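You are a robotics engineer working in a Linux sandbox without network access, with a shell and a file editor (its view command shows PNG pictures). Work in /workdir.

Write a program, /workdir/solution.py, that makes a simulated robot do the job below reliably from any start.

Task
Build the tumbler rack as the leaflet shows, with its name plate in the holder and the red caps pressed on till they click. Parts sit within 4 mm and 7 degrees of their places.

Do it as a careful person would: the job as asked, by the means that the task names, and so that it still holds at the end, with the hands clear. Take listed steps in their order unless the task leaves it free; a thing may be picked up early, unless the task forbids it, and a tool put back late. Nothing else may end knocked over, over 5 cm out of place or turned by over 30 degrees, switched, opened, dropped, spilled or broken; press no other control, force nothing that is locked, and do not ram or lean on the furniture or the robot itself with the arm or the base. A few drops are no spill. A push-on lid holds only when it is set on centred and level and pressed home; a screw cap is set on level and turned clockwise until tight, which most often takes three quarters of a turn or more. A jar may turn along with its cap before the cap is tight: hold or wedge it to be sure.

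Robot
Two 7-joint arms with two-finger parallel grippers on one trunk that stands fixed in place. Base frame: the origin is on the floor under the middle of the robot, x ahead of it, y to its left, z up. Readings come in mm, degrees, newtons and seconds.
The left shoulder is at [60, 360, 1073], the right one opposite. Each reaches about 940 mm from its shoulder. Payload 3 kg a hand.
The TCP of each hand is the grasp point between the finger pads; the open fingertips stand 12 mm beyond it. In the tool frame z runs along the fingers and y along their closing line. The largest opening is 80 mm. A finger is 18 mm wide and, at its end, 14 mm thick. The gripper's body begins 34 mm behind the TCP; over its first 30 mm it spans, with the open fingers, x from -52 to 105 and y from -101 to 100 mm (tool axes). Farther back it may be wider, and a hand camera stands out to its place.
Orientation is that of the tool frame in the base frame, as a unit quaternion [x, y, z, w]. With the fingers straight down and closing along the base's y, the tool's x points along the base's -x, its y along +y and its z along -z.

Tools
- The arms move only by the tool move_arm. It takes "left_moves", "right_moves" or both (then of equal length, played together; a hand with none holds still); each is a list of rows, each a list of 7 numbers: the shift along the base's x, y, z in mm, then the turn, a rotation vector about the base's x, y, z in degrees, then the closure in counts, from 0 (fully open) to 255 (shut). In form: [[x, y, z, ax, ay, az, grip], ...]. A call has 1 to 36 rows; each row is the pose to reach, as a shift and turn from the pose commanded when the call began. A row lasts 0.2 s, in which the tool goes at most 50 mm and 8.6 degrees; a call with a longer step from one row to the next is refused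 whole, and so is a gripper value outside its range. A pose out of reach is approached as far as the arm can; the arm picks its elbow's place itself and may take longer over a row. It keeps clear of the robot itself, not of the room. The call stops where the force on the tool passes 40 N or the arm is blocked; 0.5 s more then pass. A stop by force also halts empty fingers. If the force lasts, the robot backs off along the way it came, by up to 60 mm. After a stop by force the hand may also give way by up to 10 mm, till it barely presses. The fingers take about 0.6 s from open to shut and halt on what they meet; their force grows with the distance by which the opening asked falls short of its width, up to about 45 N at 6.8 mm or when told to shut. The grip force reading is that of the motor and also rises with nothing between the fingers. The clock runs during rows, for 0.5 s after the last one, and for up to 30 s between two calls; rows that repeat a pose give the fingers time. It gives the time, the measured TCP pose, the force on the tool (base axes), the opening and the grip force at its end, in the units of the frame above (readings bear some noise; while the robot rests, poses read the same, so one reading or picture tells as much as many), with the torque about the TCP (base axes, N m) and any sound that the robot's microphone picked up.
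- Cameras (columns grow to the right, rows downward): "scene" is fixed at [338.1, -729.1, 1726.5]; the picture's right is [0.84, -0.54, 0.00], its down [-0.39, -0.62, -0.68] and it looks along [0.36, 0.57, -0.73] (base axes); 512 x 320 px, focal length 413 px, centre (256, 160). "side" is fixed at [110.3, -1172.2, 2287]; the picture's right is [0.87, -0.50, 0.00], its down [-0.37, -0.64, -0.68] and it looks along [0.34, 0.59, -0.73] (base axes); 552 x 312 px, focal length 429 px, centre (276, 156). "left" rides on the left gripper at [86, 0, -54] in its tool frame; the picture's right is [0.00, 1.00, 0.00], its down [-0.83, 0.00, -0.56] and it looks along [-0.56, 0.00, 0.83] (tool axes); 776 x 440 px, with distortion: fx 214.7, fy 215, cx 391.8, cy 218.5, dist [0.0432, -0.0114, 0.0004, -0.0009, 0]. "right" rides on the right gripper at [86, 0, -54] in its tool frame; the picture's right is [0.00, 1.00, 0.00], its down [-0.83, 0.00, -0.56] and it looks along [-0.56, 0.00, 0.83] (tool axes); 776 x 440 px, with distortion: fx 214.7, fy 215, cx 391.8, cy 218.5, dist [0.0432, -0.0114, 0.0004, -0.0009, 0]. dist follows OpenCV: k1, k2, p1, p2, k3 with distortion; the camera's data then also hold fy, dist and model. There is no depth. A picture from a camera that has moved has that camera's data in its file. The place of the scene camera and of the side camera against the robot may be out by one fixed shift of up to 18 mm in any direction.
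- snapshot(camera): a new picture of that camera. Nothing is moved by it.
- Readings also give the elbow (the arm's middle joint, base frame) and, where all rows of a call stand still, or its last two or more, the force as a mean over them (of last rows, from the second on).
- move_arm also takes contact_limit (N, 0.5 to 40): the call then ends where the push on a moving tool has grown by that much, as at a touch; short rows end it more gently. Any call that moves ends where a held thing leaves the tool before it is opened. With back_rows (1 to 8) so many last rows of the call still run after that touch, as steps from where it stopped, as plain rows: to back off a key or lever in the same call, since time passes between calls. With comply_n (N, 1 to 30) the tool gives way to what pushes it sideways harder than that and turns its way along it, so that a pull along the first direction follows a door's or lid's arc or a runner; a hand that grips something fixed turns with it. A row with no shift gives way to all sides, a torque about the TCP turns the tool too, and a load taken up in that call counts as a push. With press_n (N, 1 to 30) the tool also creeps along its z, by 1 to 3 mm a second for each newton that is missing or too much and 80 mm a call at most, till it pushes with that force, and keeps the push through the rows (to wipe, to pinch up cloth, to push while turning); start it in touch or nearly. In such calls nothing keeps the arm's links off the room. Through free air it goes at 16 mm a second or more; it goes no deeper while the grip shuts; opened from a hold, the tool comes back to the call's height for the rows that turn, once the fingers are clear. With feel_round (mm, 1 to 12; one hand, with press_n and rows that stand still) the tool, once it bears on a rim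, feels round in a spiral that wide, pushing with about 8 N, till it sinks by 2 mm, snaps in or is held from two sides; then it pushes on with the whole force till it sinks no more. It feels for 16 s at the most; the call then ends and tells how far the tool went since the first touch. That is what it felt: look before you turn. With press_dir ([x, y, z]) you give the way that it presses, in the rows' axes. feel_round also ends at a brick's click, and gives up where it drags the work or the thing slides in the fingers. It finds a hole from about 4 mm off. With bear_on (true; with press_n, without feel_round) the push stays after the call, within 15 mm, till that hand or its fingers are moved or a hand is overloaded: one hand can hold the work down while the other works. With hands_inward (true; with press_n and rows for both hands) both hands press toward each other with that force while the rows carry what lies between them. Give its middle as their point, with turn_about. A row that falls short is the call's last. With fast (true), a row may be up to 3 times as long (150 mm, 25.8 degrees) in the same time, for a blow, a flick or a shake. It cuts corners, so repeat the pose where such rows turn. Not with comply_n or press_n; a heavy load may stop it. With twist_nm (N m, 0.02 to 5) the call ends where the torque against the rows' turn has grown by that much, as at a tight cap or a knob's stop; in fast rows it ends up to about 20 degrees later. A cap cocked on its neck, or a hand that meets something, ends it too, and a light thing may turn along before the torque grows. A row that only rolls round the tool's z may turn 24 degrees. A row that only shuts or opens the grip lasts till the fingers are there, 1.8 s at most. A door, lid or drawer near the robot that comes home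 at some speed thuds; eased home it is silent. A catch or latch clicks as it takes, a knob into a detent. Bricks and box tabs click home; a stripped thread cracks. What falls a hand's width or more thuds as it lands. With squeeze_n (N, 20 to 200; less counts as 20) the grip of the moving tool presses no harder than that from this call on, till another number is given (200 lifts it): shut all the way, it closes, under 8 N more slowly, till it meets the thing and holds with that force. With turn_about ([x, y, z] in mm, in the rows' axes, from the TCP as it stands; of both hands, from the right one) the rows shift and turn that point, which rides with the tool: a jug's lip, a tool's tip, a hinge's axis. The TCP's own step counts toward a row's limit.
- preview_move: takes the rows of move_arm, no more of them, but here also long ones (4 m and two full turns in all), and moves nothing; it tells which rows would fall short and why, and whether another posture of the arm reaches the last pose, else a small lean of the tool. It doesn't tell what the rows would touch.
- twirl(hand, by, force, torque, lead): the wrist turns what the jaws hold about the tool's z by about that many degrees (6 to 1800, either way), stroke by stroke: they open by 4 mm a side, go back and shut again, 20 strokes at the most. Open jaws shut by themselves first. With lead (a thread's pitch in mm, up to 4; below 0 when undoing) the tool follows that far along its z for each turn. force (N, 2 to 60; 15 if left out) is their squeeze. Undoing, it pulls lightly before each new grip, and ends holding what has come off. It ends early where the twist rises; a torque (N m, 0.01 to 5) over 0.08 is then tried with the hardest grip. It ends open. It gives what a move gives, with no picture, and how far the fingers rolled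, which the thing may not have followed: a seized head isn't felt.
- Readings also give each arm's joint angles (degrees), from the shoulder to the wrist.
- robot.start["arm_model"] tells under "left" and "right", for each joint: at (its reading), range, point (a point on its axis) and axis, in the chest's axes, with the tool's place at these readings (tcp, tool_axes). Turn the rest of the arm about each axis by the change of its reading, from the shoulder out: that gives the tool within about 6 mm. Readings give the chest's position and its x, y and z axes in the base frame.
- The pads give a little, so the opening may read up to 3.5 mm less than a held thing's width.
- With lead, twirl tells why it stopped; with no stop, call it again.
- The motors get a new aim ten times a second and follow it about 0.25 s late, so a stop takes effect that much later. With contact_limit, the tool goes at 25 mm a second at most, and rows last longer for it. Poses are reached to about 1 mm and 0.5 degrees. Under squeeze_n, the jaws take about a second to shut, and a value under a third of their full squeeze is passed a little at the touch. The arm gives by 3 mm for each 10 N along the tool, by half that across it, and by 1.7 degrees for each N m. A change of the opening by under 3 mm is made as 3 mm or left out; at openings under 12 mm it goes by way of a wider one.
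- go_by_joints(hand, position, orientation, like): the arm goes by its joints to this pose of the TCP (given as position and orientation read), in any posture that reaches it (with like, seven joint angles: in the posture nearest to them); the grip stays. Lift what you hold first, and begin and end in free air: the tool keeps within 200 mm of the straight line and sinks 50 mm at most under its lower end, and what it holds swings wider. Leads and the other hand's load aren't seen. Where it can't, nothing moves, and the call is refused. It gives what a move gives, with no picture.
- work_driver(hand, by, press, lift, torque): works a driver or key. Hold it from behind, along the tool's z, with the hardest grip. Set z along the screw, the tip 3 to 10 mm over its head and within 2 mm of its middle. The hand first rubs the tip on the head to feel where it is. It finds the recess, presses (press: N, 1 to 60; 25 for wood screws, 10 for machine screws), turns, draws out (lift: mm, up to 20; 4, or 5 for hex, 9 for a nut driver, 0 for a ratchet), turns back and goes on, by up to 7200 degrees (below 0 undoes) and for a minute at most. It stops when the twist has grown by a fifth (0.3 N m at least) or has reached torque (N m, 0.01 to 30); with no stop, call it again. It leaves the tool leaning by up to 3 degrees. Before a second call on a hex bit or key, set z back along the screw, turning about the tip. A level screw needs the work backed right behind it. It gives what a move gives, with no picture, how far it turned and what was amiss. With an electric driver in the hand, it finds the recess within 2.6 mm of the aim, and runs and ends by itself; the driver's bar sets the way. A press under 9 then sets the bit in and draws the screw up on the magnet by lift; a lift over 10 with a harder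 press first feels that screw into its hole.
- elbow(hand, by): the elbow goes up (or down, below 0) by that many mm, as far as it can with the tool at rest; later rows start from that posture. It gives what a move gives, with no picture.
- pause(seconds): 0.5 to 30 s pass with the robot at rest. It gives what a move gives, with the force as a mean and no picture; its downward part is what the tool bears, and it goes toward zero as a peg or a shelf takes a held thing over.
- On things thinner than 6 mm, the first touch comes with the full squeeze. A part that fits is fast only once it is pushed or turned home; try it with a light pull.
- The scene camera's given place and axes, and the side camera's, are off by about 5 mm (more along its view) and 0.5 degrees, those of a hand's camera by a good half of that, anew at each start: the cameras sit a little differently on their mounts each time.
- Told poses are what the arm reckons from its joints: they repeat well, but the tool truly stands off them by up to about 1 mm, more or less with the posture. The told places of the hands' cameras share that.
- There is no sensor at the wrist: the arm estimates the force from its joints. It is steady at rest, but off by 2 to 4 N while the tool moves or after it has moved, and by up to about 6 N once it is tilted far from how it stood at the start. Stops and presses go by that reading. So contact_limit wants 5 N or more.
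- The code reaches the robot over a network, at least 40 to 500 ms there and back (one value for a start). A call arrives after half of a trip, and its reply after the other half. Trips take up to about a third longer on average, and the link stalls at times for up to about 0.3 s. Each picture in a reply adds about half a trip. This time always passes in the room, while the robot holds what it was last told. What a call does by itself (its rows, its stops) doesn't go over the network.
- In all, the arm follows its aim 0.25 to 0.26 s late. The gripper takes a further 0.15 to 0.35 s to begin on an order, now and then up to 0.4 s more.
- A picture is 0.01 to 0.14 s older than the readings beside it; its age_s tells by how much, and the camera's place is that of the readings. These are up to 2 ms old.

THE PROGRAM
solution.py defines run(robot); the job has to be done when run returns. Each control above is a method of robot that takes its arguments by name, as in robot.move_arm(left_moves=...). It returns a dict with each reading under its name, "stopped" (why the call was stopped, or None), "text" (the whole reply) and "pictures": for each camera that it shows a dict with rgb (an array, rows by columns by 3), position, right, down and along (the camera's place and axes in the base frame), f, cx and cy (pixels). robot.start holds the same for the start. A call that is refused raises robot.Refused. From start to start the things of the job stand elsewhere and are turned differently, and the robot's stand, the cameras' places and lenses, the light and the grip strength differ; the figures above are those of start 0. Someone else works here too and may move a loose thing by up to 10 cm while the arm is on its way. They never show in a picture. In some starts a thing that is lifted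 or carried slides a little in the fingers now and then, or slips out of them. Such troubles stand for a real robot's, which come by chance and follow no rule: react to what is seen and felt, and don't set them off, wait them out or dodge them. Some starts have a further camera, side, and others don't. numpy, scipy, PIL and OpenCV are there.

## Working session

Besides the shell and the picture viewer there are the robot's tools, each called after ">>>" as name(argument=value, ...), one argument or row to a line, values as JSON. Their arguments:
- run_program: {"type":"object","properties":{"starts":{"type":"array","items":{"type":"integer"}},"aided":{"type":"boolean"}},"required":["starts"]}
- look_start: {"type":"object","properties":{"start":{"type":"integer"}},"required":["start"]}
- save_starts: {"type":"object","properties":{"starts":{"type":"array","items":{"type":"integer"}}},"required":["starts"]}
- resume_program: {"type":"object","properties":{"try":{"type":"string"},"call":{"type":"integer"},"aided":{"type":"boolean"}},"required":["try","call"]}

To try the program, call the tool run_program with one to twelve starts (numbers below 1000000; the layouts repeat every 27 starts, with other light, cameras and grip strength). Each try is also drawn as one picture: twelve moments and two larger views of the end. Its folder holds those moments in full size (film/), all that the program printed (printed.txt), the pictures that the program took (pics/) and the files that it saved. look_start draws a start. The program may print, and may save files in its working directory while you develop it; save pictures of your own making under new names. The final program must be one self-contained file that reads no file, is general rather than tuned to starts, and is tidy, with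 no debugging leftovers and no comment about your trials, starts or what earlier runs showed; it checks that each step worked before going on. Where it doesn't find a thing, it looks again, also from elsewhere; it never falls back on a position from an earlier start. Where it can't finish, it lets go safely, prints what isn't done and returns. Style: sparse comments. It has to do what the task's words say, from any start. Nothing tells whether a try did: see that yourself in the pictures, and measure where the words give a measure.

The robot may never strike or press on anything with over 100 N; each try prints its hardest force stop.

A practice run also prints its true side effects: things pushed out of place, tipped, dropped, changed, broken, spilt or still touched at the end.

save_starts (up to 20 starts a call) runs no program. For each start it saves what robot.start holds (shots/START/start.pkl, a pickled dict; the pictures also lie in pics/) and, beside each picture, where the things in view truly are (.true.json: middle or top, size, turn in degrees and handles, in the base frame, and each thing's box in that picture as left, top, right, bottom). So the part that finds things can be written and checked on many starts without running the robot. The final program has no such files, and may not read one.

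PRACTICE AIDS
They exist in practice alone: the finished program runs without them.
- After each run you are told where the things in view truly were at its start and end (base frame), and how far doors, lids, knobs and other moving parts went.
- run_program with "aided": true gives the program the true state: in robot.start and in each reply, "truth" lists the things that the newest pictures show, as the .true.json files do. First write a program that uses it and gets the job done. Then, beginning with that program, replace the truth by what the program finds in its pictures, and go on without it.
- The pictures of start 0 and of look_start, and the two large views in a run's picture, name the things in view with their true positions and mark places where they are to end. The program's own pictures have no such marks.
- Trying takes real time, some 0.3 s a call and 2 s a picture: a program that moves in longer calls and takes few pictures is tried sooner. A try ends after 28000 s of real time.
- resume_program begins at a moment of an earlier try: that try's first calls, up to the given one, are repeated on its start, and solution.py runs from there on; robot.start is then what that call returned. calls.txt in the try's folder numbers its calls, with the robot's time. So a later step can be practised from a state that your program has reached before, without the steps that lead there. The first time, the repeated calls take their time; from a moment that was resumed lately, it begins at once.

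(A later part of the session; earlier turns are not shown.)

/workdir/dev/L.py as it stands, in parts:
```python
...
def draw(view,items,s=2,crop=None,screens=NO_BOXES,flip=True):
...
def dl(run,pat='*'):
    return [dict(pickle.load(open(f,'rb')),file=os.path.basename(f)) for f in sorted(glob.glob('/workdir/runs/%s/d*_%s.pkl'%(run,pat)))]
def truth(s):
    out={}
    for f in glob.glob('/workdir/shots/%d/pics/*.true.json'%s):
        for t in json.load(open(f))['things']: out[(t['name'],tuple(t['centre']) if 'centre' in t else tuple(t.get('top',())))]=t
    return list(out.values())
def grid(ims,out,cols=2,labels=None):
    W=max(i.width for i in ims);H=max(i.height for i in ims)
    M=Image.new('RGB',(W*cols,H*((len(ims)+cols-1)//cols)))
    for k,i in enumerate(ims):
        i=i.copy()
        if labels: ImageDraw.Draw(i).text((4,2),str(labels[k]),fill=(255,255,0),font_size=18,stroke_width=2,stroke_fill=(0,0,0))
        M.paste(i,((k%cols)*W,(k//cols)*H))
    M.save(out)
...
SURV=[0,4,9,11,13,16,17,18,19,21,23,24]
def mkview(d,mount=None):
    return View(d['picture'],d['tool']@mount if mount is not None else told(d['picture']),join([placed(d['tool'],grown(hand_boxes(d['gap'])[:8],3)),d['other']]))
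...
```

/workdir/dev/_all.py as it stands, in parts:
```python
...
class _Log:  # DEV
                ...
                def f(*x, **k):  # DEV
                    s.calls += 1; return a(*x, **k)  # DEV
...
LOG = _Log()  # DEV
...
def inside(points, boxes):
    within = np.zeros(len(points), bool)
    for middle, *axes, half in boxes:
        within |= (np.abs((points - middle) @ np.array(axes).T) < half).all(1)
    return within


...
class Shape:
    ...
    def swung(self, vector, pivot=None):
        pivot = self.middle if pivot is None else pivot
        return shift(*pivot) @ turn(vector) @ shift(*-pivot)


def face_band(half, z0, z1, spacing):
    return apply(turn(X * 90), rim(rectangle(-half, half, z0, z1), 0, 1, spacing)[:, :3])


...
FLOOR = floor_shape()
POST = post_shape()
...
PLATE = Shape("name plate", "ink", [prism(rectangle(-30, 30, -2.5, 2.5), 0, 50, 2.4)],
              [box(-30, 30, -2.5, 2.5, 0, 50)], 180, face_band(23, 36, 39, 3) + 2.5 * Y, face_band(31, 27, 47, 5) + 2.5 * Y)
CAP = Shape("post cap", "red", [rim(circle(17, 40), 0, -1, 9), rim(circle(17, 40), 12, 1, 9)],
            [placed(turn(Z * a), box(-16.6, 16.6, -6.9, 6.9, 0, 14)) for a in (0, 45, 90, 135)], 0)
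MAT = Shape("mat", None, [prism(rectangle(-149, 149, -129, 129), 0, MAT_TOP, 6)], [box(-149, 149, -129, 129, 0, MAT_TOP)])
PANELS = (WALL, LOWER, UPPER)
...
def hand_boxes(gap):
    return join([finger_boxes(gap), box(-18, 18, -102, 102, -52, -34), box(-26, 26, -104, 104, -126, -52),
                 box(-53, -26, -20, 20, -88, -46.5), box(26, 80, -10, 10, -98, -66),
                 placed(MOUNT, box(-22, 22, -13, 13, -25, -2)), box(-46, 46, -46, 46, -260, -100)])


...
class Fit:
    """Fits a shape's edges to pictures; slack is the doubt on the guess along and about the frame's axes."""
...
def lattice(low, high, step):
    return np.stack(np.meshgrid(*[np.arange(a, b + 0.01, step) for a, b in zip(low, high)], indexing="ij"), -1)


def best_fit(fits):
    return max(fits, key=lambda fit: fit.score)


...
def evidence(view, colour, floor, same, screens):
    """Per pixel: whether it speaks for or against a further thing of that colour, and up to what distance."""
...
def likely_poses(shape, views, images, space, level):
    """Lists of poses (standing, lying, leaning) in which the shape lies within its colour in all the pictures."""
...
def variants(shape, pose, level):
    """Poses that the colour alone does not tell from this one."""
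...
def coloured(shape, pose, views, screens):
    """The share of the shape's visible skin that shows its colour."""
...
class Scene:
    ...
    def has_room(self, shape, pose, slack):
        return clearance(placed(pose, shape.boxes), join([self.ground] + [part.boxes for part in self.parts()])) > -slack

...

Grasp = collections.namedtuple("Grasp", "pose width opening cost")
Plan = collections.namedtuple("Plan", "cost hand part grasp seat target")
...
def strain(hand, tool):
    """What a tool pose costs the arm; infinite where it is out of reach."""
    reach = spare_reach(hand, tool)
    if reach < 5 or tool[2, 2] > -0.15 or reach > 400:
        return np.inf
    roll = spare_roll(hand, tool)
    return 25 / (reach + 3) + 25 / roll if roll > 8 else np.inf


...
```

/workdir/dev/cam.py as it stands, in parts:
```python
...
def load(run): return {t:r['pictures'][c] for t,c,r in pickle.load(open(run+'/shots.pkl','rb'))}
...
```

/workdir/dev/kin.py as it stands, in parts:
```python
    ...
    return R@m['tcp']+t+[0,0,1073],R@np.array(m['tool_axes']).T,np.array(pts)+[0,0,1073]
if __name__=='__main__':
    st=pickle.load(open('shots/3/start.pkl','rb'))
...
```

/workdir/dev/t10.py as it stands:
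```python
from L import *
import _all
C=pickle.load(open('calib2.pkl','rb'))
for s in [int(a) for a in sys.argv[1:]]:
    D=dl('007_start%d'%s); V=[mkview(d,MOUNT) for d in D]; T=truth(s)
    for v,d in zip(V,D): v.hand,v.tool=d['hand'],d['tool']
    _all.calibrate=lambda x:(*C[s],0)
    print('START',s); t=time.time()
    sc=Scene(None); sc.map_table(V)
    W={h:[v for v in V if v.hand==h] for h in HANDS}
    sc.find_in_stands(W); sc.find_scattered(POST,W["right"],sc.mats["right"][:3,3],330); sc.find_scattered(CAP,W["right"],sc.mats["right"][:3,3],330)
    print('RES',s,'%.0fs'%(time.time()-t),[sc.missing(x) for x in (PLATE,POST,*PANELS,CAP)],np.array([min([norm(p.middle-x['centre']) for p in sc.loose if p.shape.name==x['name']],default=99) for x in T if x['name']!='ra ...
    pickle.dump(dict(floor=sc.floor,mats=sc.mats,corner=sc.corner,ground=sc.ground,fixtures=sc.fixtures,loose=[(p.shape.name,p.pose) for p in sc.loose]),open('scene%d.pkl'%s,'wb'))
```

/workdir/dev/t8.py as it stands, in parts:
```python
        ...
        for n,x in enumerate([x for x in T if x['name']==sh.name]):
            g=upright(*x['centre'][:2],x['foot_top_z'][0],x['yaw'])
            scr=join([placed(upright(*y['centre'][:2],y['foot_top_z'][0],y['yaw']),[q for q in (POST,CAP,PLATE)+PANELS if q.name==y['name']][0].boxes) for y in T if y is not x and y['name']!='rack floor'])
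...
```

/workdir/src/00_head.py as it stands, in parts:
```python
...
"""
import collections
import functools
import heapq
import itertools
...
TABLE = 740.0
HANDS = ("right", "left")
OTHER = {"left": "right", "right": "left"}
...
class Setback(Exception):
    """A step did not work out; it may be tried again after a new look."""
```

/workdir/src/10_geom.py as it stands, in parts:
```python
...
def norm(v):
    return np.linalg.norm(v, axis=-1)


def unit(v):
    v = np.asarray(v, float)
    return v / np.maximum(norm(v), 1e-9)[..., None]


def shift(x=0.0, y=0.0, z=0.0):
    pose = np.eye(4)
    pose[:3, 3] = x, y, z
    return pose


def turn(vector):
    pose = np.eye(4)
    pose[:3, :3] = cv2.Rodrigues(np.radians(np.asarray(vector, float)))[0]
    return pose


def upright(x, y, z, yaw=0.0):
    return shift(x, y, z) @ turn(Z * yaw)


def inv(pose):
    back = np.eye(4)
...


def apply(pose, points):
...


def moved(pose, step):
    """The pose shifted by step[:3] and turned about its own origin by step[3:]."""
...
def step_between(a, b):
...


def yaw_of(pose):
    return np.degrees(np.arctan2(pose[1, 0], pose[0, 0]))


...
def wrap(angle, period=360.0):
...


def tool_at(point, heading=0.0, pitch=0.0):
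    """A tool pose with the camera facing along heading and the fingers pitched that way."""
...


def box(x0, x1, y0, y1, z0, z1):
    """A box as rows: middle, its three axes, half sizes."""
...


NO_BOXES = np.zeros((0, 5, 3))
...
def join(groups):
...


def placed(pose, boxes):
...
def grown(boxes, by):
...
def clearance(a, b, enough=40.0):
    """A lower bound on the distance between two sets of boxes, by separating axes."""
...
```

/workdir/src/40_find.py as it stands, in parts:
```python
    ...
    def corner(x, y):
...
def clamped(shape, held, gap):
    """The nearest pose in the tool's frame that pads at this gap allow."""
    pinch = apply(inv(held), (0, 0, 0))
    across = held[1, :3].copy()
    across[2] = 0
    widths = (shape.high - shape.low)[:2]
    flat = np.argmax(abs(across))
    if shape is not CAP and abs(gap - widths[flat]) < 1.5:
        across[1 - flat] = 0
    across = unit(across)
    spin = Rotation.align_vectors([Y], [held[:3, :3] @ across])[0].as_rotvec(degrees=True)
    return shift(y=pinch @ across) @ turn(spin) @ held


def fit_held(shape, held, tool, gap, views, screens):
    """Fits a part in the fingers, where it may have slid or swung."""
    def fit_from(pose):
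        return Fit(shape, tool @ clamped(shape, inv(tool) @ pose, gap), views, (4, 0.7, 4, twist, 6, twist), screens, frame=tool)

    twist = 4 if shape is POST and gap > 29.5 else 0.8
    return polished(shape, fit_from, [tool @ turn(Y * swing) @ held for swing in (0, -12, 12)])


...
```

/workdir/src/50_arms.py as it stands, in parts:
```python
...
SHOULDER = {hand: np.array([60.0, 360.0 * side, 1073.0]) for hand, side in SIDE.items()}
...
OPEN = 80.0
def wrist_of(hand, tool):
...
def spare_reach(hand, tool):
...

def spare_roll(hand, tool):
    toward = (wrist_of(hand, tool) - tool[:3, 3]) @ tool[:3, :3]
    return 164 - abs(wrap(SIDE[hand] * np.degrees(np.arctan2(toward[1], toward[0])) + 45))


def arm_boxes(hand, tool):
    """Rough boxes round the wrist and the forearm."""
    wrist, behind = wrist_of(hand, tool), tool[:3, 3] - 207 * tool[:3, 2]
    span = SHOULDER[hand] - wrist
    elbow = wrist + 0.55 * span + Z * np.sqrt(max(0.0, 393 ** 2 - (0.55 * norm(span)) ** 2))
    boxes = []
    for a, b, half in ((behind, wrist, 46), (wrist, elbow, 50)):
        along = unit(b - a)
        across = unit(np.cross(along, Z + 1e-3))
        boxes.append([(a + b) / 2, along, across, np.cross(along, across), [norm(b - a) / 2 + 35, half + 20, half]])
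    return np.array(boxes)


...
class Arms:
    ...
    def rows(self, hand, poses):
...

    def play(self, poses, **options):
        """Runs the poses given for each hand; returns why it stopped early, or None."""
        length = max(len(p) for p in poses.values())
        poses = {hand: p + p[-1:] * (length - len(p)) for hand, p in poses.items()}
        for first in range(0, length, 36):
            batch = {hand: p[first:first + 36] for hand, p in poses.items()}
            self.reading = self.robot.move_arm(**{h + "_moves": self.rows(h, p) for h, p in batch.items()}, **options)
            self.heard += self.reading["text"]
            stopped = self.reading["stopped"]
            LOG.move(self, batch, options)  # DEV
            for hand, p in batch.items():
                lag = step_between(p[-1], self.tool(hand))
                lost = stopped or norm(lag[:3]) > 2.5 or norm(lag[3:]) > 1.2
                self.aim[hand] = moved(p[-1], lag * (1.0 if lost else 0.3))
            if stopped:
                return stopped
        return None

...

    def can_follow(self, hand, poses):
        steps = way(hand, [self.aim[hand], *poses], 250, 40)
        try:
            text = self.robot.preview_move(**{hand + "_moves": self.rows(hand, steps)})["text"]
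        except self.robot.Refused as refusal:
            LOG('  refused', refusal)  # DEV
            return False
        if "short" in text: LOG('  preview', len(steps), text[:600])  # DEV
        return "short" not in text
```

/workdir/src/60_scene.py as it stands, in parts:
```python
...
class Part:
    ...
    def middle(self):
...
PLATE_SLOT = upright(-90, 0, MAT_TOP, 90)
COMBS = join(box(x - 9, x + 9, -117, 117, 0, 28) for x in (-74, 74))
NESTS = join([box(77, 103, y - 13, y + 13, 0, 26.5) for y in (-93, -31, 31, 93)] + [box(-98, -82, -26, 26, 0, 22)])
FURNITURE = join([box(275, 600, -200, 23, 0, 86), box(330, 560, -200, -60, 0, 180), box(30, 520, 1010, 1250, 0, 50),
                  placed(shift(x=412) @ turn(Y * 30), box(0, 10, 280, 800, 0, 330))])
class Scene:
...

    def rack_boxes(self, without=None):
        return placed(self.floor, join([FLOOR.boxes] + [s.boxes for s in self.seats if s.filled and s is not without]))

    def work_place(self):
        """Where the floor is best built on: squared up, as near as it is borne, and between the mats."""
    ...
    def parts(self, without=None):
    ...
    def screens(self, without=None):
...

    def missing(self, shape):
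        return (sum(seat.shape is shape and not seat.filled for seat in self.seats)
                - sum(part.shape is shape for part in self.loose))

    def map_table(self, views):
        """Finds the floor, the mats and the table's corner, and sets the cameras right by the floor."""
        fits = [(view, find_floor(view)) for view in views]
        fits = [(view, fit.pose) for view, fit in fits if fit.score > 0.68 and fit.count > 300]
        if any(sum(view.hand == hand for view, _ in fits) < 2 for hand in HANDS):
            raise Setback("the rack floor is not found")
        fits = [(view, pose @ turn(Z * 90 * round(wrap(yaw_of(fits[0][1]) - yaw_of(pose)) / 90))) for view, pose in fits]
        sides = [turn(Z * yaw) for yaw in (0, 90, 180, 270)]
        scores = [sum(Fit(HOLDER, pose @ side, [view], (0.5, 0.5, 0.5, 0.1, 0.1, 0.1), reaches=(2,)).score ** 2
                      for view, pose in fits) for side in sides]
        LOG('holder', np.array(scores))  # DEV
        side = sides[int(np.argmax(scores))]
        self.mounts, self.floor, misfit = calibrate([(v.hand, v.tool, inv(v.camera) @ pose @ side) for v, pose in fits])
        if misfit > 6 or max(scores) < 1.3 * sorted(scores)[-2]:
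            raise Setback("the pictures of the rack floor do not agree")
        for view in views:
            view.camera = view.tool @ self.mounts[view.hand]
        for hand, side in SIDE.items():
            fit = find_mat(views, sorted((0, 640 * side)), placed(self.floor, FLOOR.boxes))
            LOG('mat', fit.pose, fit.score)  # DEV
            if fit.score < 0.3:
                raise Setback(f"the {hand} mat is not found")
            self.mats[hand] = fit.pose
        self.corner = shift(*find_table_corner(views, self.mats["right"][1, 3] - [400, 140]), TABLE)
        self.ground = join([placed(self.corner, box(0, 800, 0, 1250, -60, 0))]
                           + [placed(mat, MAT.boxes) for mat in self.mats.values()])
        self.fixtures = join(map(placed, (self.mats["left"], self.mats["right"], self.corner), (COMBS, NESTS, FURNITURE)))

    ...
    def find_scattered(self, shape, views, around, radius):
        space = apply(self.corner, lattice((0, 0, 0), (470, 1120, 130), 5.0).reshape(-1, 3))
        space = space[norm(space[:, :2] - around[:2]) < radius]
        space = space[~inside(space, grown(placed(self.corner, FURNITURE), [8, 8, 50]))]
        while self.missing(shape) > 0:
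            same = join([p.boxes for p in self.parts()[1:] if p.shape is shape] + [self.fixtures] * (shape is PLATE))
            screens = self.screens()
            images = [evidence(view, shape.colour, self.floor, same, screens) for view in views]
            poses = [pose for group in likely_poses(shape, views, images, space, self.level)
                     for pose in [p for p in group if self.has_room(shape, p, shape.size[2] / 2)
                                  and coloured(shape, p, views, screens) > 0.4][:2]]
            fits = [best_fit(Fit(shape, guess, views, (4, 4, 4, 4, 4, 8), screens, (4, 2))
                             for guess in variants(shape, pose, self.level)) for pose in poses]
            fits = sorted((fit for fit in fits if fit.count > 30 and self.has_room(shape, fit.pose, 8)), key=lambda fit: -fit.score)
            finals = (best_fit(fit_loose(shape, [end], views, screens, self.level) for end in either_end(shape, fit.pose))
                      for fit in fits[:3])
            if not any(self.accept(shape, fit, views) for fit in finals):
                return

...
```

```bash
cd /workdir && cp -r src /tmp/src_v1 && python3 - <<'E'
import re
p='src/50_arms.py'; s=open(p).read()
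s=s.replace('''def spare_roll(hand, tool):
    toward = (wrist_of(hand, tool) - tool[:3, 3]) @ tool[:3, :3]
''','''def elbow_of(hand, wrist):
    span = SHOULDER[hand] - wrist
    return wrist + 0.55 * span + Z * np.sqrt(max(0.0, 393 ** 2 - (0.55 * norm(span)) ** 2))


def spare_roll(hand, tool):
    toward = (elbow_of(hand, wrist_of(hand, tool)) + 120 * Z - tool[:3, 3]) @ tool[:3, :3]
''')
s=s.replace('''    span = SHOULDER[hand] - wrist
    elbow = wrist + 0.55 * span + Z * np.sqrt(max(0.0, 393 ** 2 - (0.55 * norm(span)) ** 2))
    boxes = []
    for a, b, half in ((behind, wrist, 46), (wrist, elbow, 50)):''','''    boxes = []
    for a, b, half in ((behind, wrist, 46), (wrist, elbow_of(hand, wrist), 50)):''')
s=s.replace('''            self.reading = self.robot.move_arm(**{h + "_moves": self.rows(h, p) for h, p in batch.items()}, **options)
''','''            self.call("move_arm", **{hand + "_moves": self.rows(hand, p) for hand, p in batch.items()}, **options)
''')
s=s.replace('''            self.heard += self.reading["text"]
''','')
s=s.replace('''    def play(self, poses, **options):''','''    def call(self, control, **arguments):
        try:
            self.reading = getattr(self.robot, control)(**arguments)
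        except self.robot.Refused as refusal:
            raise Setback(f"a move was refused ({refusal})") from refusal
        self.heard += self.reading["text"]

    def play(self, poses, **options):''')
s=s.replace('''    def can_follow(self, hand, poses):''','''    def unwind(self, hand):
        """Brings a twisted arm back to its easy posture; the tool ends where it is."""
        if abs(np.array(self.reading[hand + "_joint angles"])[[2, 4]]).max() > 55:
            with contextlib.suppress(Setback):
                self.call("go_by_joints", hand=hand, position=self.reading[hand + "_position"],
                          orientation=self.reading[hand + "_orientation"], like=[0, -5, 0, 135, 0, 50, 0])
            self.aim[hand] = self.tool(hand)
            LOG('  unwound', hand, self.reading[hand + "_joint angles"])  # DEV

    def can_follow(self, hand, poses):''')
open(p,'w').write(s)
p='src/00_head.py'; s=open(p).read()
s=s.replace('import collections\n','import collections\nimport contextlib\n'); open(p,'w').write(s)
p='src/10_geom.py'; s=open(p).read()
s=s.replace('''def yaw_of(pose):''','''def close_to(a, b, distance, angle):
    step = step_between(a, b)
    return norm(step[:3]) < distance and norm(step[3:]) < angle


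def raised(pose, by):
    return shift(z=by) @ pose


def yaw_of(pose):'''); open(p,'w').write(s)
p='src/40_find.py'; s=open(p).read()
s=s.replace('''    pinch = apply(inv(held), (0, 0, 0))
''','''    if abs(held[1, 2]) > 0.7:
        return held
    pinch = apply(inv(held), (0, 0, 0))
''')
s=s.replace('''def fit_held(shape, held, tool, gap, views, screens):''','''def fit_held(shape, held, tool, gap, views, screens, play=0.3):''')
s=s.replace('''        return Fit(shape, tool @ clamped(shape, inv(tool) @ pose, gap), views, (4, 0.7, 4, twist, 6, twist), screens, frame=tool)

    twist = 4 if shape is POST and gap > 29.5 else 0.8
''','''        return Fit(shape, tool @ clamped(shape, inv(tool) @ pose, gap), views, (4, 0.7, 4, twist, 6, twist), screens,
                   frame=tool, play=play)

    twist = 4 if shape is POST and gap > 29.5 or abs(held[1, 2]) > 0.7 else 0.8
''')
open(p,'w').write(s)
E
cat > src/70_plan.py <<'E'
# ---------------------------------------------------------------- planning

Grasp = collections.namedtuple("Grasp", "pose width opening cost")  # pose: the tool in the part's frame
Plan = collections.namedtuple("Plan", "hand part grasp seat target next_grasp", defaults=[None] * 3)
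STAND_OFF = 55


def skimming(point, heading, pitch):
    """A tool pose above the point, with the lowest corner of its fingertips at that height."""
    return raised(tool_at(point, heading, pitch), 15.3 * np.cos(np.radians(abs(pitch) - 36.2)))


def post_grasps():
    holds = ((82, 0, 22, 0), (82, 0, 12, 1), (91, 0, 9, 3), (80, 5, 16, 2), (58, 2, 16, 3), (34, 2, 16, 4))
    skews = ((0, 28, 0), (45, 39.6, 3), (25, 37.2, 6), (65, 37.2, 6))
    for side, pitch, (z, back, play, cost), (skew, width, extra) in itertools.product(
            range(0, 360, 90), [*range(-70, 71, 10), -90, 90, -115, 115], holds, skews):
        yield Grasp(tool_at((0, 0, z), side + skew, pitch) @ shift(z=-back), width, width + play,
                    cost + extra + abs(pitch) / 30 + (pitch < 0))


def cap_grasps():
    for heading, pitch, (rise, opening) in itertools.product(
            range(0, 360, 15), (0, 10, 20, 28, -20, -30, -35, -40, -45, -52), ((1.5, 52), (1.5, 42), (3.2, 44))):
        pose, cost = skimming((0, 0, rise), heading, pitch), abs(pitch) / 15 + (pitch < 0) + rise / 2 + (opening < 50)
        yield Grasp(pose, 34, opening, cost)
        yield Grasp(CAP.swung(X * 180) @ pose, 34, opening, cost + 4)
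    for heading, back in itertools.product(range(0, 360, 15), (3, 8)):
        for pitch in (-120, -90, -60, 60, 90, 120):
            yield Grasp(tool_at((0, 0, 6), heading, pitch) @ shift(z=-back), 34, 46, 4 + back / 4)
        for roll in (-90, 90):
            yield Grasp(tool_at(CAP.middle, heading, 90) @ upright(0, 0, -back - 5, roll), 15, 25, 5 + back / 4)


def span_grasps(shape, offsets, spans):
    """Grasps of a flat part from edge to edge, for when it lies on a face."""
    depths = ((0, 0.6 - shape.high[1], 1), (0, -7, 0), (-5, -4, 1), (5, -4, 1), (-10, -7, 2), (10, -7, 2), (-16, -11, 3), (16, -11, 3))
    for face, x, (heading, width), pitch, (skew, depth, cost) in itertools.product(
            (-90, 90), offsets, spans, (0, -20, 20, -35, 35), depths):
        frame = shift(x, 0, shape.middle[2]) @ turn(X * face) @ turn(Z * heading) @ turn(X * skew)
        yield Grasp(frame @ skimming((0, 0, depth), 0, pitch), width, width + 8, 4 + cost + abs(pitch) / 20 + abs(x) / 30)


def plate_grasps():
    for (heading, width), pitch in itertools.product(((0, 5), (90, 60), (180, 5), (270, 60)), range(-40, 41, 10)):
        yield Grasp(tool_at((0, 0, 42), heading, pitch), width, width + 16, abs(pitch) / 12 + width / 30)
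    for heading, pitch in itertools.product((0, 180), range(0, 360, 20)):
        yield Grasp(tool_at(PLATE.middle, heading, pitch) @ shift(z=-23), 5, 17, 5)
    yield from span_grasps(PLATE, (0,), ((0, 50), (90, 60), (180, 50), (270, 60)))


def panel_grasps(shape):
    width, top = shape.size[1:]
    for x, heading, pitch in itertools.product((0, -18, 18, -60, 60), (0, 180), range(-40, 41, 10)):
        yield Grasp(tool_at((x, 0, top - 10 + abs(pitch) / 10), heading, pitch), width, 16, abs(pitch) / 12 + abs(x) / 25)
    for point, heading, pitch in itertools.product(face_band(104, 3, top - 3, 26), (0, 180), range(0, 360, 22)):
        yield Grasp(tool_at(point, heading, pitch), width, 16, 5 + abs(point[0]) / 40)
    yield from span_grasps(shape, (0, -18, 18, -58, 58, -77, 77, -96, 96), ((0, top), (180, top)))


@functools.cache
def grasps(shape):
    """The ways to hold a shape, best first."""
    found = panel_grasps(shape) if shape in PANELS else {POST: post_grasps, CAP: cap_grasps, PLATE: plate_grasps}[shape]()
    palm = hand_boxes(OPEN)[8:]
    return sorted((g for g in found if clearance(placed(g.pose, palm), shape.boxes, 3) > 2), key=lambda g: g.cost)


def ways_round(shape):
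    return [turn(Z * yaw) for yaw in range(0, 360, shape.period or 15)]


def way_out(tool):
    """The direction in which open fingers best leave what lies between them."""
    closing = tool[:3, 1]
    return unit(Z - closing * closing[2]) if abs(closing[2]) < 0.7 and tool[2, 2] < -0.1 else -tool[:3, 2]


def swept(tool, gap, direction):
    return join(placed(moved(tool, direction * by), hand_boxes(gap)) for by in (0, 12, 30, STAND_OFF))


def strain(hand, tool):
    """What a tool pose costs the arm; infinite where it is out of reach."""
    reach = spare_reach(hand, tool)
    if reach < 5 or tool[2, 2] > 0.2 or reach > 400:
        return np.inf
    roll = spare_roll(hand, tool)
    return 25 / (reach + 3) + 25 / roll if roll > 8 else np.inf


def cheapest(branches):
    """The cheapest plan, with its cost, in a tree whose forks are iterators of (added cost, branch)."""
    order = itertools.count()
    queue = [(0.0, next(order), branches)]
    while queue:
        cost, _, branch = heapq.heappop(queue)
        if isinstance(branch, Plan):
            return cost, branch
        for extra, further in branch:
            if extra < np.inf:
                heapq.heappush(queue, (cost + extra, next(order), further))
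    return np.inf, None


class Planner:
    """Finds how to get a part to a seat: straight, by way of the table, or by way of the other hand."""

    def __init__(self, scene, shape, shunned):
        self.scene, self.shape, self.shunned = scene, shape, shunned
        home = SHOULDER["left" if shape in PANELS else "right"]
        self.seats = sorted(scene.open_seats(shape), key=lambda seat: -norm(apply(scene.floor, seat.middle) - home))
        self.solid = join([scene.ground, scene.rack_boxes()])
        self.others = functools.cache(lambda part: join([scene.fixtures] + [p.boxes for p in scene.loose if p is not part]))
        self.spots, self.takers = functools.cache(self.find_spots), functools.cache(self.find_takers)

    def effort(self, hand, tool):
        return strain(hand, tool) + 8 * sum(close_to(tool, pose, 10, 14) for pose in self.shunned[hand])

    def crowding(self, boxes, part):
        if clearance(boxes, self.solid, 2) < 0.3:
            return np.inf
        room = clearance(boxes, self.others(part), 12)
        return (12 - room) ** 2 / 30 if room > 0.5 else np.inf

    def picks(self, parts, then):
        def reach(plan):
            tool = plan.part.pose @ plan.grasp.pose
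            yield self.effort(plan.hand, tool), room(plan, tool)

        def room(plan, tool):
            boxes = swept(tool, plan.grasp.opening, way_out(tool))
            if way_out(tool)[2] < 0.99:
                boxes = join([boxes, swept(tool, plan.grasp.width, Z)])
            yield self.crowding(boxes, plan.part), then(plan)

        for part, hand, grasp in itertools.product(parts, HANDS, grasps(self.shape)):
            yield grasp.cost, reach(Plan(hand, part, grasp))

    def onward(self, plan):
        yield 0, self.to_seats(plan)
        yield 5, self.to_spots(plan)
        yield 12, self.to_other_hand(plan)

    def to_place(self, plan, seat, pose):
        def room(target):
            boxes = swept(target @ plan.grasp.pose, plan.grasp.width + 14, Z)
            yield self.crowding(boxes, plan.part), plan._replace(seat=seat, target=target)

        for target in pose @ ways_round(self.shape) if plan.grasp.pose[2, 2] < -0.15 else ():
            swing = abs(wrap(yaw_of(target @ inv(plan.part.pose))))
            yield self.effort(plan.hand, target @ plan.grasp.pose) + swing / 200, room(target)

    def to_seats(self, plan):
        for rank, seat in enumerate(self.seats):
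            yield 7 * rank ** 0.5, self.to_place(plan, seat, self.scene.floor @ seat.pose)

    def to_spots(self, plan):
        for cost, spot in self.spots(plan.part):
            yield cost, self.to_place(plan, None, spot)

    def find_spots(self, part):
        """Free places to stand a part on, each with the cost of taking it on from there."""
        scene, shape = self.scene, self.shape
        spots = [upright(scene.corner[0, 3] + 50, scene.floor[1, 3] + y * side, TABLE, yaw)
                 for y in (190, 240, 290) for side in (1, -1) for yaw in {POST: (0, 30, 60), CAP: (0,)}.get(shape, ())]
        return [(cheapest(self.picks([Part(shape, spot)], self.to_seats))[0], spot) for spot in spots
                if clearance(placed(spot, shape.boxes), scene.screens()) > 25
                and clearance(placed(spot, grown(shape.boxes, [6, 6, -1])), scene.ground) > 0]

    def find_takers(self, hand, part):
        """The grasps with which a hand may take a part over, each with the cost of going on with it."""
        costs = [grasp.cost + min(15, cheapest(self.to_seats(Plan(hand, part, grasp)))[0]) for grasp in grasps(self.shape)[:80]]
        return sorted(zip(costs, grasps(self.shape)), key=lambda taker: taker[0])

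    def to_other_hand(self, plan):
        def room(grasp):
            return swept(grasp.pose, min(grasp.width + 20, OPEN), -grasp.pose[:3, 2])

        giver = room(plan.grasp)
        takers = (taker for taker in self.takers(OTHER[plan.hand], plan.part) if clearance(giver, room(taker[1]), 9) > 8)
        for cost, grasp in itertools.islice(takers, 4):
            yield cost, self.meetings(plan._replace(next_grasp=grasp))

    def meetings(self, plan):
        """Poses in the air at which both hands can hold the part, each coming from its own side."""
        def room(target):
            limbs = [join([placed(target @ pose, hand_boxes(OPEN)[8:]), arm_boxes(hand, target @ pose)]) for hand, pose in holds.items()]
            if clearance(*limbs) > 5 and clearance(join(limbs + [placed(target, self.shape.boxes)]), things) > 25:
                yield 0, plan._replace(target=target)

        holds = {plan.hand: plan.grasp.pose, OTHER[plan.hand]: plan.next_grasp.pose}
        things = self.scene.screens(plan.part)
        square_on = shift(*-self.shape.middle)
        between = apply(holds["left"], -207 * Z) - apply(holds["right"], -207 * Z)
        square_on = turn(Rotation.align_vectors([Y], [between])[0].as_rotvec(degrees=True)) @ square_on
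        y = self.scene.floor[1, 3] - (0 if self.shape in PANELS else 200)
        for z, yaw, roll in itertools.product((950, 1030), (0, -30, 30), range(0, 360, 20)):
            target = upright(680, y, z, yaw) @ turn(Y * roll) @ square_on
            yield sum(self.effort(hand, target @ pose) + 1 + (target @ pose)[2, 2] for hand, pose in holds.items()) / 3, room(target)


E
cat > dev/t12.py <<'E'
from L import *
SH={q.name:q for q in (POST,CAP,PLATE)+PANELS}
def mk(s):
    sc=Scene(None)
    if s in SURV:
        d=pickle.load(open('scene%d.pkl'%s,'rb')); sc.__dict__.update(d); sc.loose=[Part(SH[n],p) for n,p in d['loose']]; return sc
    T=truth(s); f=[t for t in T if t['name']=='rack floor'][0]; sc.floor=upright(*f['centre'][:2],740,f['yaw']+90)@shift(7)
    sc.loose=[Part(SH[x['name']],upright(*x['centre'][:2],x['foot_top_z'][0]+(6 if x['tilt']>5 else 0),x['yaw'])) for x in T if x is not f]
    pl=[p for p in sc.loose if p.shape is PLATE][0]; sc.mats['right']=pl.pose@turn(Z*180)@inv(PLATE_SLOT)
    P=[p for p in sc.loose if p.shape in PANELS]; m=np.mean([p.middle for p in P],0); sc.mats['left']=upright(m[0],m[1],740,yaw_of(P[0].pose))
    sh=50*round((pl.middle[1]+285)/50); sc.corner=shift(540,-500+sh,740)
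    sc.ground = join([placed(sc.corner, box(0, 800, 0, 1250, -60, 0))]+ [placed(mat, MAT.boxes) for mat in sc.mats.values()])
    sc.fixtures = join([placed(sc.mats["left"], COMBS),placed(sc.mats["right"], NESTS), placed(sc.corner, FURNITURE)])
    return sc
def why(sc,q):
    R=[]
    for g in grasps(q.shape):
        for h in HANDS:
            T=q.pose@g.pose; r=spare_reach(h,T)
            if r<-25 or spare_roll(h,T)<8: continue
            B=placed(T,hand_boxes(g.opening)); O=join([sc.ground,sc.screens(q)]); c=clearance(B,O)
            R.append((min(c,(r-5)/3),c,r,g,B,O,T))
    for _,c,r,g,B,O,T in sorted(R,key=lambda x:-x[0])[:2]:
        print('     why clear %.1f reach %.0f pitch %.0f open %d'%(c,r,np.degrees(np.arcsin(-g.pose[2,0])),g.opening),T[:3,2],[(i,j) for i in range(len(B)) for j in range(len(O)) if clearance(B[i:i+1],O[j:j+1])<.5])
NO={h:[] for h in HANDS}
if __name__=='__main__':
  t=time.time(); print([len(grasps(s)) for s in SH.values()],time.time()-t)
  for s in [int(a) for a in sys.argv[1:]]:
    sc=mk(s); sc.floor=sc.work_place(); t=time.time(); out=[]
    for sh in (PLATE,POST,*PANELS,CAP):
        out.append('|')
        while any(p.shape is sh for p in sc.loose):
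            P=Planner(sc,sh,NO); cost,p=cheapest(P.picks([q for q in sc.loose if q.shape is sh],P.onward))
            if p is None: why(sc,[q for q in sc.loose if q.shape is sh][0]); out.append('FAIL%s'%[q.middle.round() for q in sc.loose if q.shape is sh]); break
            g=p.grasp.pose; pitch=np.degrees(np.arcsin(-g[2,0]))
            out.append('%s%.0f%s:%.0f%s'%(p.hand[0],pitch,'@%.0f'%abs(g[0,3]) if sh in PANELS and abs(g[0,3])>1 else '',cost,'*'*P.seats.index(p.seat) if p.seat else 'H' if p.next_grasp else 'S'))
            if p.next_grasp: p=p._replace(seat=P.seats[0])
            if p.seat: p.seat.filled=True; sc.loose.remove(p.part)
            else: p.part.pose=p.target
    print(s,sc.floor[:2,3].round(),round(yaw_of(sc.floor)),'%.0fs'%(time.time()-t),*out,flush=True)
E
python3 - <<'E'
p='/workdir/src/60_scene.py'; s=open(p).read()
s=s.replace('''    def missing(self, shape):
        return (sum(seat.shape is shape and not seat.filled for seat in self.seats)
                - sum(part.shape is shape for part in self.loose))
''','''    def open_seats(self, shape):
        return [seat for seat in self.seats if seat.shape is shape and not seat.filled]

    def at_hand(self, shape):
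        return [part for part in self.loose if part.shape is shape]

    def missing(self, shape):
        return len(self.open_seats(shape)) - len(self.at_hand(shape))
''')
s=s.replace('''    def rack_boxes(self, without=None):
        return placed(self.floor, join([FLOOR.boxes] + [s.boxes for s in self.seats if s.filled and s is not without]))''','''    def rack_boxes(self):
        return placed(self.floor, join([FLOOR.boxes] + [seat.boxes for seat in self.seats if seat.filled]))''')
s=s.replace('''            same = join([p.boxes for p in self.parts()[1:] if p.shape is shape] + [self.fixtures] * (shape is PLATE))
''','''            alike = {PLATE: self.fixtures, CAP: placed(self.corner, LAUNDRY)}.get(shape, NO_BOXES)
            same = join([alike] + [part.boxes for part in self.parts() if part.shape is shape])
''')
s=s.replace('''FURNITURE = join(''','''LAUNDRY = box(290, 590, -330, -25, 0, 150)
FURNITURE = join(''')
open(p,'w').write(s)
E
cd dev; export OMP_NUM_THREADS=1 OPENBLAS_NUM_THREADS=1; python3 -c "import L"; (python3 t10.py 11 9 19 | grep -e RES > /tmp/b.txt & python3 t12.py 0 1 2 3 4 5 6 8 > /tmp/a.txt; wait); cat /tmp/a.txt /tmp/b.txt
```

```text
[1452, 1824, 392, 1558, 1488, 1488] 1.0051627159118652
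0 [696.   0.] 0 7s | r0:3 | r50:5 r20:2 r-50:5 r-60:15 | l10@60:10 l10:2 l0:4 l0:1 | l0:4 l0:1 | l0:4 l0:1 | r-45:7 r10:3 r0:2 r0:2
1 [694.   0.] 0 4s | r0:1 | r-50:6 r10:2 r0:1 r20:2 | l10@60:10 l0@18:5 l0:4 l0:4 | l0:4 l0:4 | l0:4 l0:1 | r-35:11 r0:5
2 [694.   0.] 0 3s | r0:1 | r-60:5 r10:2 r40:7 r40:4 | l10@60:10 l10:2 l0:4 l0:1 | l0:4 l0:4 | l0:4 l0:1 | r-45:7 r10:3
3 [694.   0.] 0 4s | r0:3 | r50:5 r20:2 r30:5 r50:4 | l10@60:10 l0@18:5 l0:4 l0:4 | l0:4 l0:4 | l0:4 l0:1 | r-45:8 r0:3
4 [696.  54.] 0 5s | r0:1 | l-50:5 r20:2 r10:2 r10:8 | l0@60:8 l0:4 l0:3 l0:1 | l0:4 l0:4 | l0:4 l0:1 | r0:9S l0:2 r10:3 r28:5 r-35:7
5 [694.   0.] 0 3s | r0:1 | r50:5 r10:2 r0:1 r50:7 | l10@60:10 l0@18:5 l0:4 l0:4 | l0:4 l0:4 | l0:4 l0:1 | r-40:7 r10:3
6 [694.   0.] 0 4s | r0:3 | r50:5 r10:2 r40:3 r40:11 | l10@60:10 l0@18:5 l0:4 l0:4 | l0:4 l0:4 | l0:4 l0:1 | r-45:6 r10:3
8 [694.   0.] 0 5s | r0:1 | r-50:5 r10:2 r0:1 r20:10 | l10@60:10 l0@18:5 l0:4 l0:4 | l0:4 l0:4 | l0:4 l0:1 | r-40:7 r10:2
RES 11 27s [0, 0, 0, 0, 0, 1] [ 3  5  4  3  1  3  1  0  1  1  1  1  2 80  1] [3, 17] []
RES 9 25s [0, 0, 1, 1, 0, 1] [  1   1   1   1   1  30   1   1  31   1   1   0   1   0 140] [24] []
RES 19 22s [0, 0, 0, 0, 0, 1] [  1   1   1   1   1   1   1   1   2   1   1   1   1 123   0] [] []
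```

```bash
cd /workdir/dev; export OMP_NUM_THREADS=1 OPENBLAS_NUM_THREADS=1; cat > t24.py <<'E'
from L import *
from t12 import mk
C=pickle.load(open('calib2.pkl','rb'))
s=11
D=[d for d in dl('007_start%d'%s) if d['hand']=='right']; V=[mkview(d,C[s][0]['right']) for d in D]
sc=mk(s); print([ (t['centre'],t['tilt']) for t in truth(s) if 'cap' in t['name']]); print(sc.floor, sc.mats['right'])
shape=CAP; self=sc; views=V; around=sc.mats['right'][:3,3]
space = apply(self.corner, lattice((0, 0, 0), (470, 1120, 130), 5.0).reshape(-1, 3))
space = space[norm(space[:, :2] - around[:2]) < 330]
space = space[~inside(space, grown(placed(self.corner, FURNITURE), [8, 8, 50]))]
same = join([placed(self.corner, LAUNDRY)] + [part.boxes for part in self.parts() if part.shape is shape])
screens = self.screens()
images = [evidence(view, shape.colour, self.floor, same, screens) for view in views]
for g in likely_poses(shape, views, images, space, self.level):
    print([(apply(p,CAP.middle).round(),self.has_room(shape,p,7),coloured(shape,p,views,screens)) for p in g])
    for pose in g[:2]:
        f=best_fit(Fit(shape, guess, views, (4, 4, 4, 4, 4, 8), screens, (4, 2)) for guess in variants(shape, pose, self.level)); print('  ',f.score,f.count,f.pose[:3,3])
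grid([Image.fromarray(np.uint8((e[...,0]+1.5)*100)).rotate(180).resize((512,290)) for e in images]+[draw(v,[(p.shape,p.pose) for p in sc.loose if p.shape in (CAP,POST)],.66) for v in V],'/workdir/v/a.png',3)
E
python3 t24.py
```

```text
[([794.0, -175.0, 755.0], 0), ([775.0, -254.0, 755.0], 0)]
[[ -0.18  -0.98   0.   774.74]
 [  0.98  -0.18   0.    33.89]
 [  0.     0.     1.   740.11]
 [  0.     0.     0.     1.  ]] [[   1.     -0.      0.    773.85]
 [   0.      1.      0.   -283.46]
 [  -0.     -0.      1.    740.47]
 [   0.      0.      0.      1.  ]]
[(array([ 795., -173.,  753.]), np.False_, np.float32(0.9984334))]
   0.92187784420038 73 [ 794.93 -173.35  745.96]
[(array([ 796., -172.,  749.]), np.False_, np.float32(0.9951172))]
   0.9158365641087386 73 [ 795.07 -173.15  745.55]
[(array([ 794., -174.,  751.]), np.False_, np.float32(0.9994507)), (array([ 796., -172.,  752.]), np.False_, np.float32(1.0))]
   0.9201218352374417 74 [ 794.86 -173.35  745.94]
   0.9201947976659236 75 [ 794.91 -173.3   745.96]
```

```bash
cd /workdir/dev; cat >> t24.py <<'E'
B=placed(f.pose,CAP.boxes)
print(clearance(B,sc.ground),[(p.shape.name,p.middle.round(),round(clearance(B,p.boxes),1)) for p in sc.parts()])
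print(sc.ground[:,[0,4]])
E
python3 t24.py | tail -12
```

```text
[(array([ 794., -174.,  751.]), np.False_, np.float32(0.9994507)), (array([ 796., -172.,  752.]), np.False_, np.float32(1.0))]
   0.9201218352374417 74 [ 794.86 -173.35  745.94]
   0.9201947976659236 75 [ 794.91 -173.3   745.96]
-2.7976019578534697 [('rack floor', array([776.,  27., 752.]), 40.0), ('upper divider', array([764., 242., 786.]), 40.0), ('upper divider', array([766., 271., 787.]), 40.0), ('lower divider', array([769., 302., 787.]), 40.0), ('lower divider', array([771., 333., 787.]), 40.0), ('rack wall', array([772., 364., 788.]), 40.0), ('rack wall', array([775., 395., 787.]), 40.0), ('rack wall', array([779., 427., 787.]), 40.0), ('rack wall', array([778., 457., 788.]), 40.0), ('name plate', array([ 684., -284.,  773.]), 40.0), ('corner post', array([ 863., -376.,  804.]), 40.0), ('corner post', array([ 868., -316.,  801.]), 40.0), ('corner post', array([ 867., -190.,  801.]), 40.0), ('corner post', array([ 939., -338.,  796.]), 40.0), ('post cap', array([ 775., -315.,  755.]), 40.0), ('post cap', array([ 816., -422.,  755.]), 40.0), ('post cap', array([ 775., -253.,  755.]), 40.0)]
[[[ 940.    127.54  710.  ]
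  [ 400.    625.     30.  ]]

 [[ 765.57  340.05  744.11]
  [ 149.    129.      4.  ]]

 [[ 773.85 -283.46  744.47]
  [ 149.    129.      4.  ]]]
```

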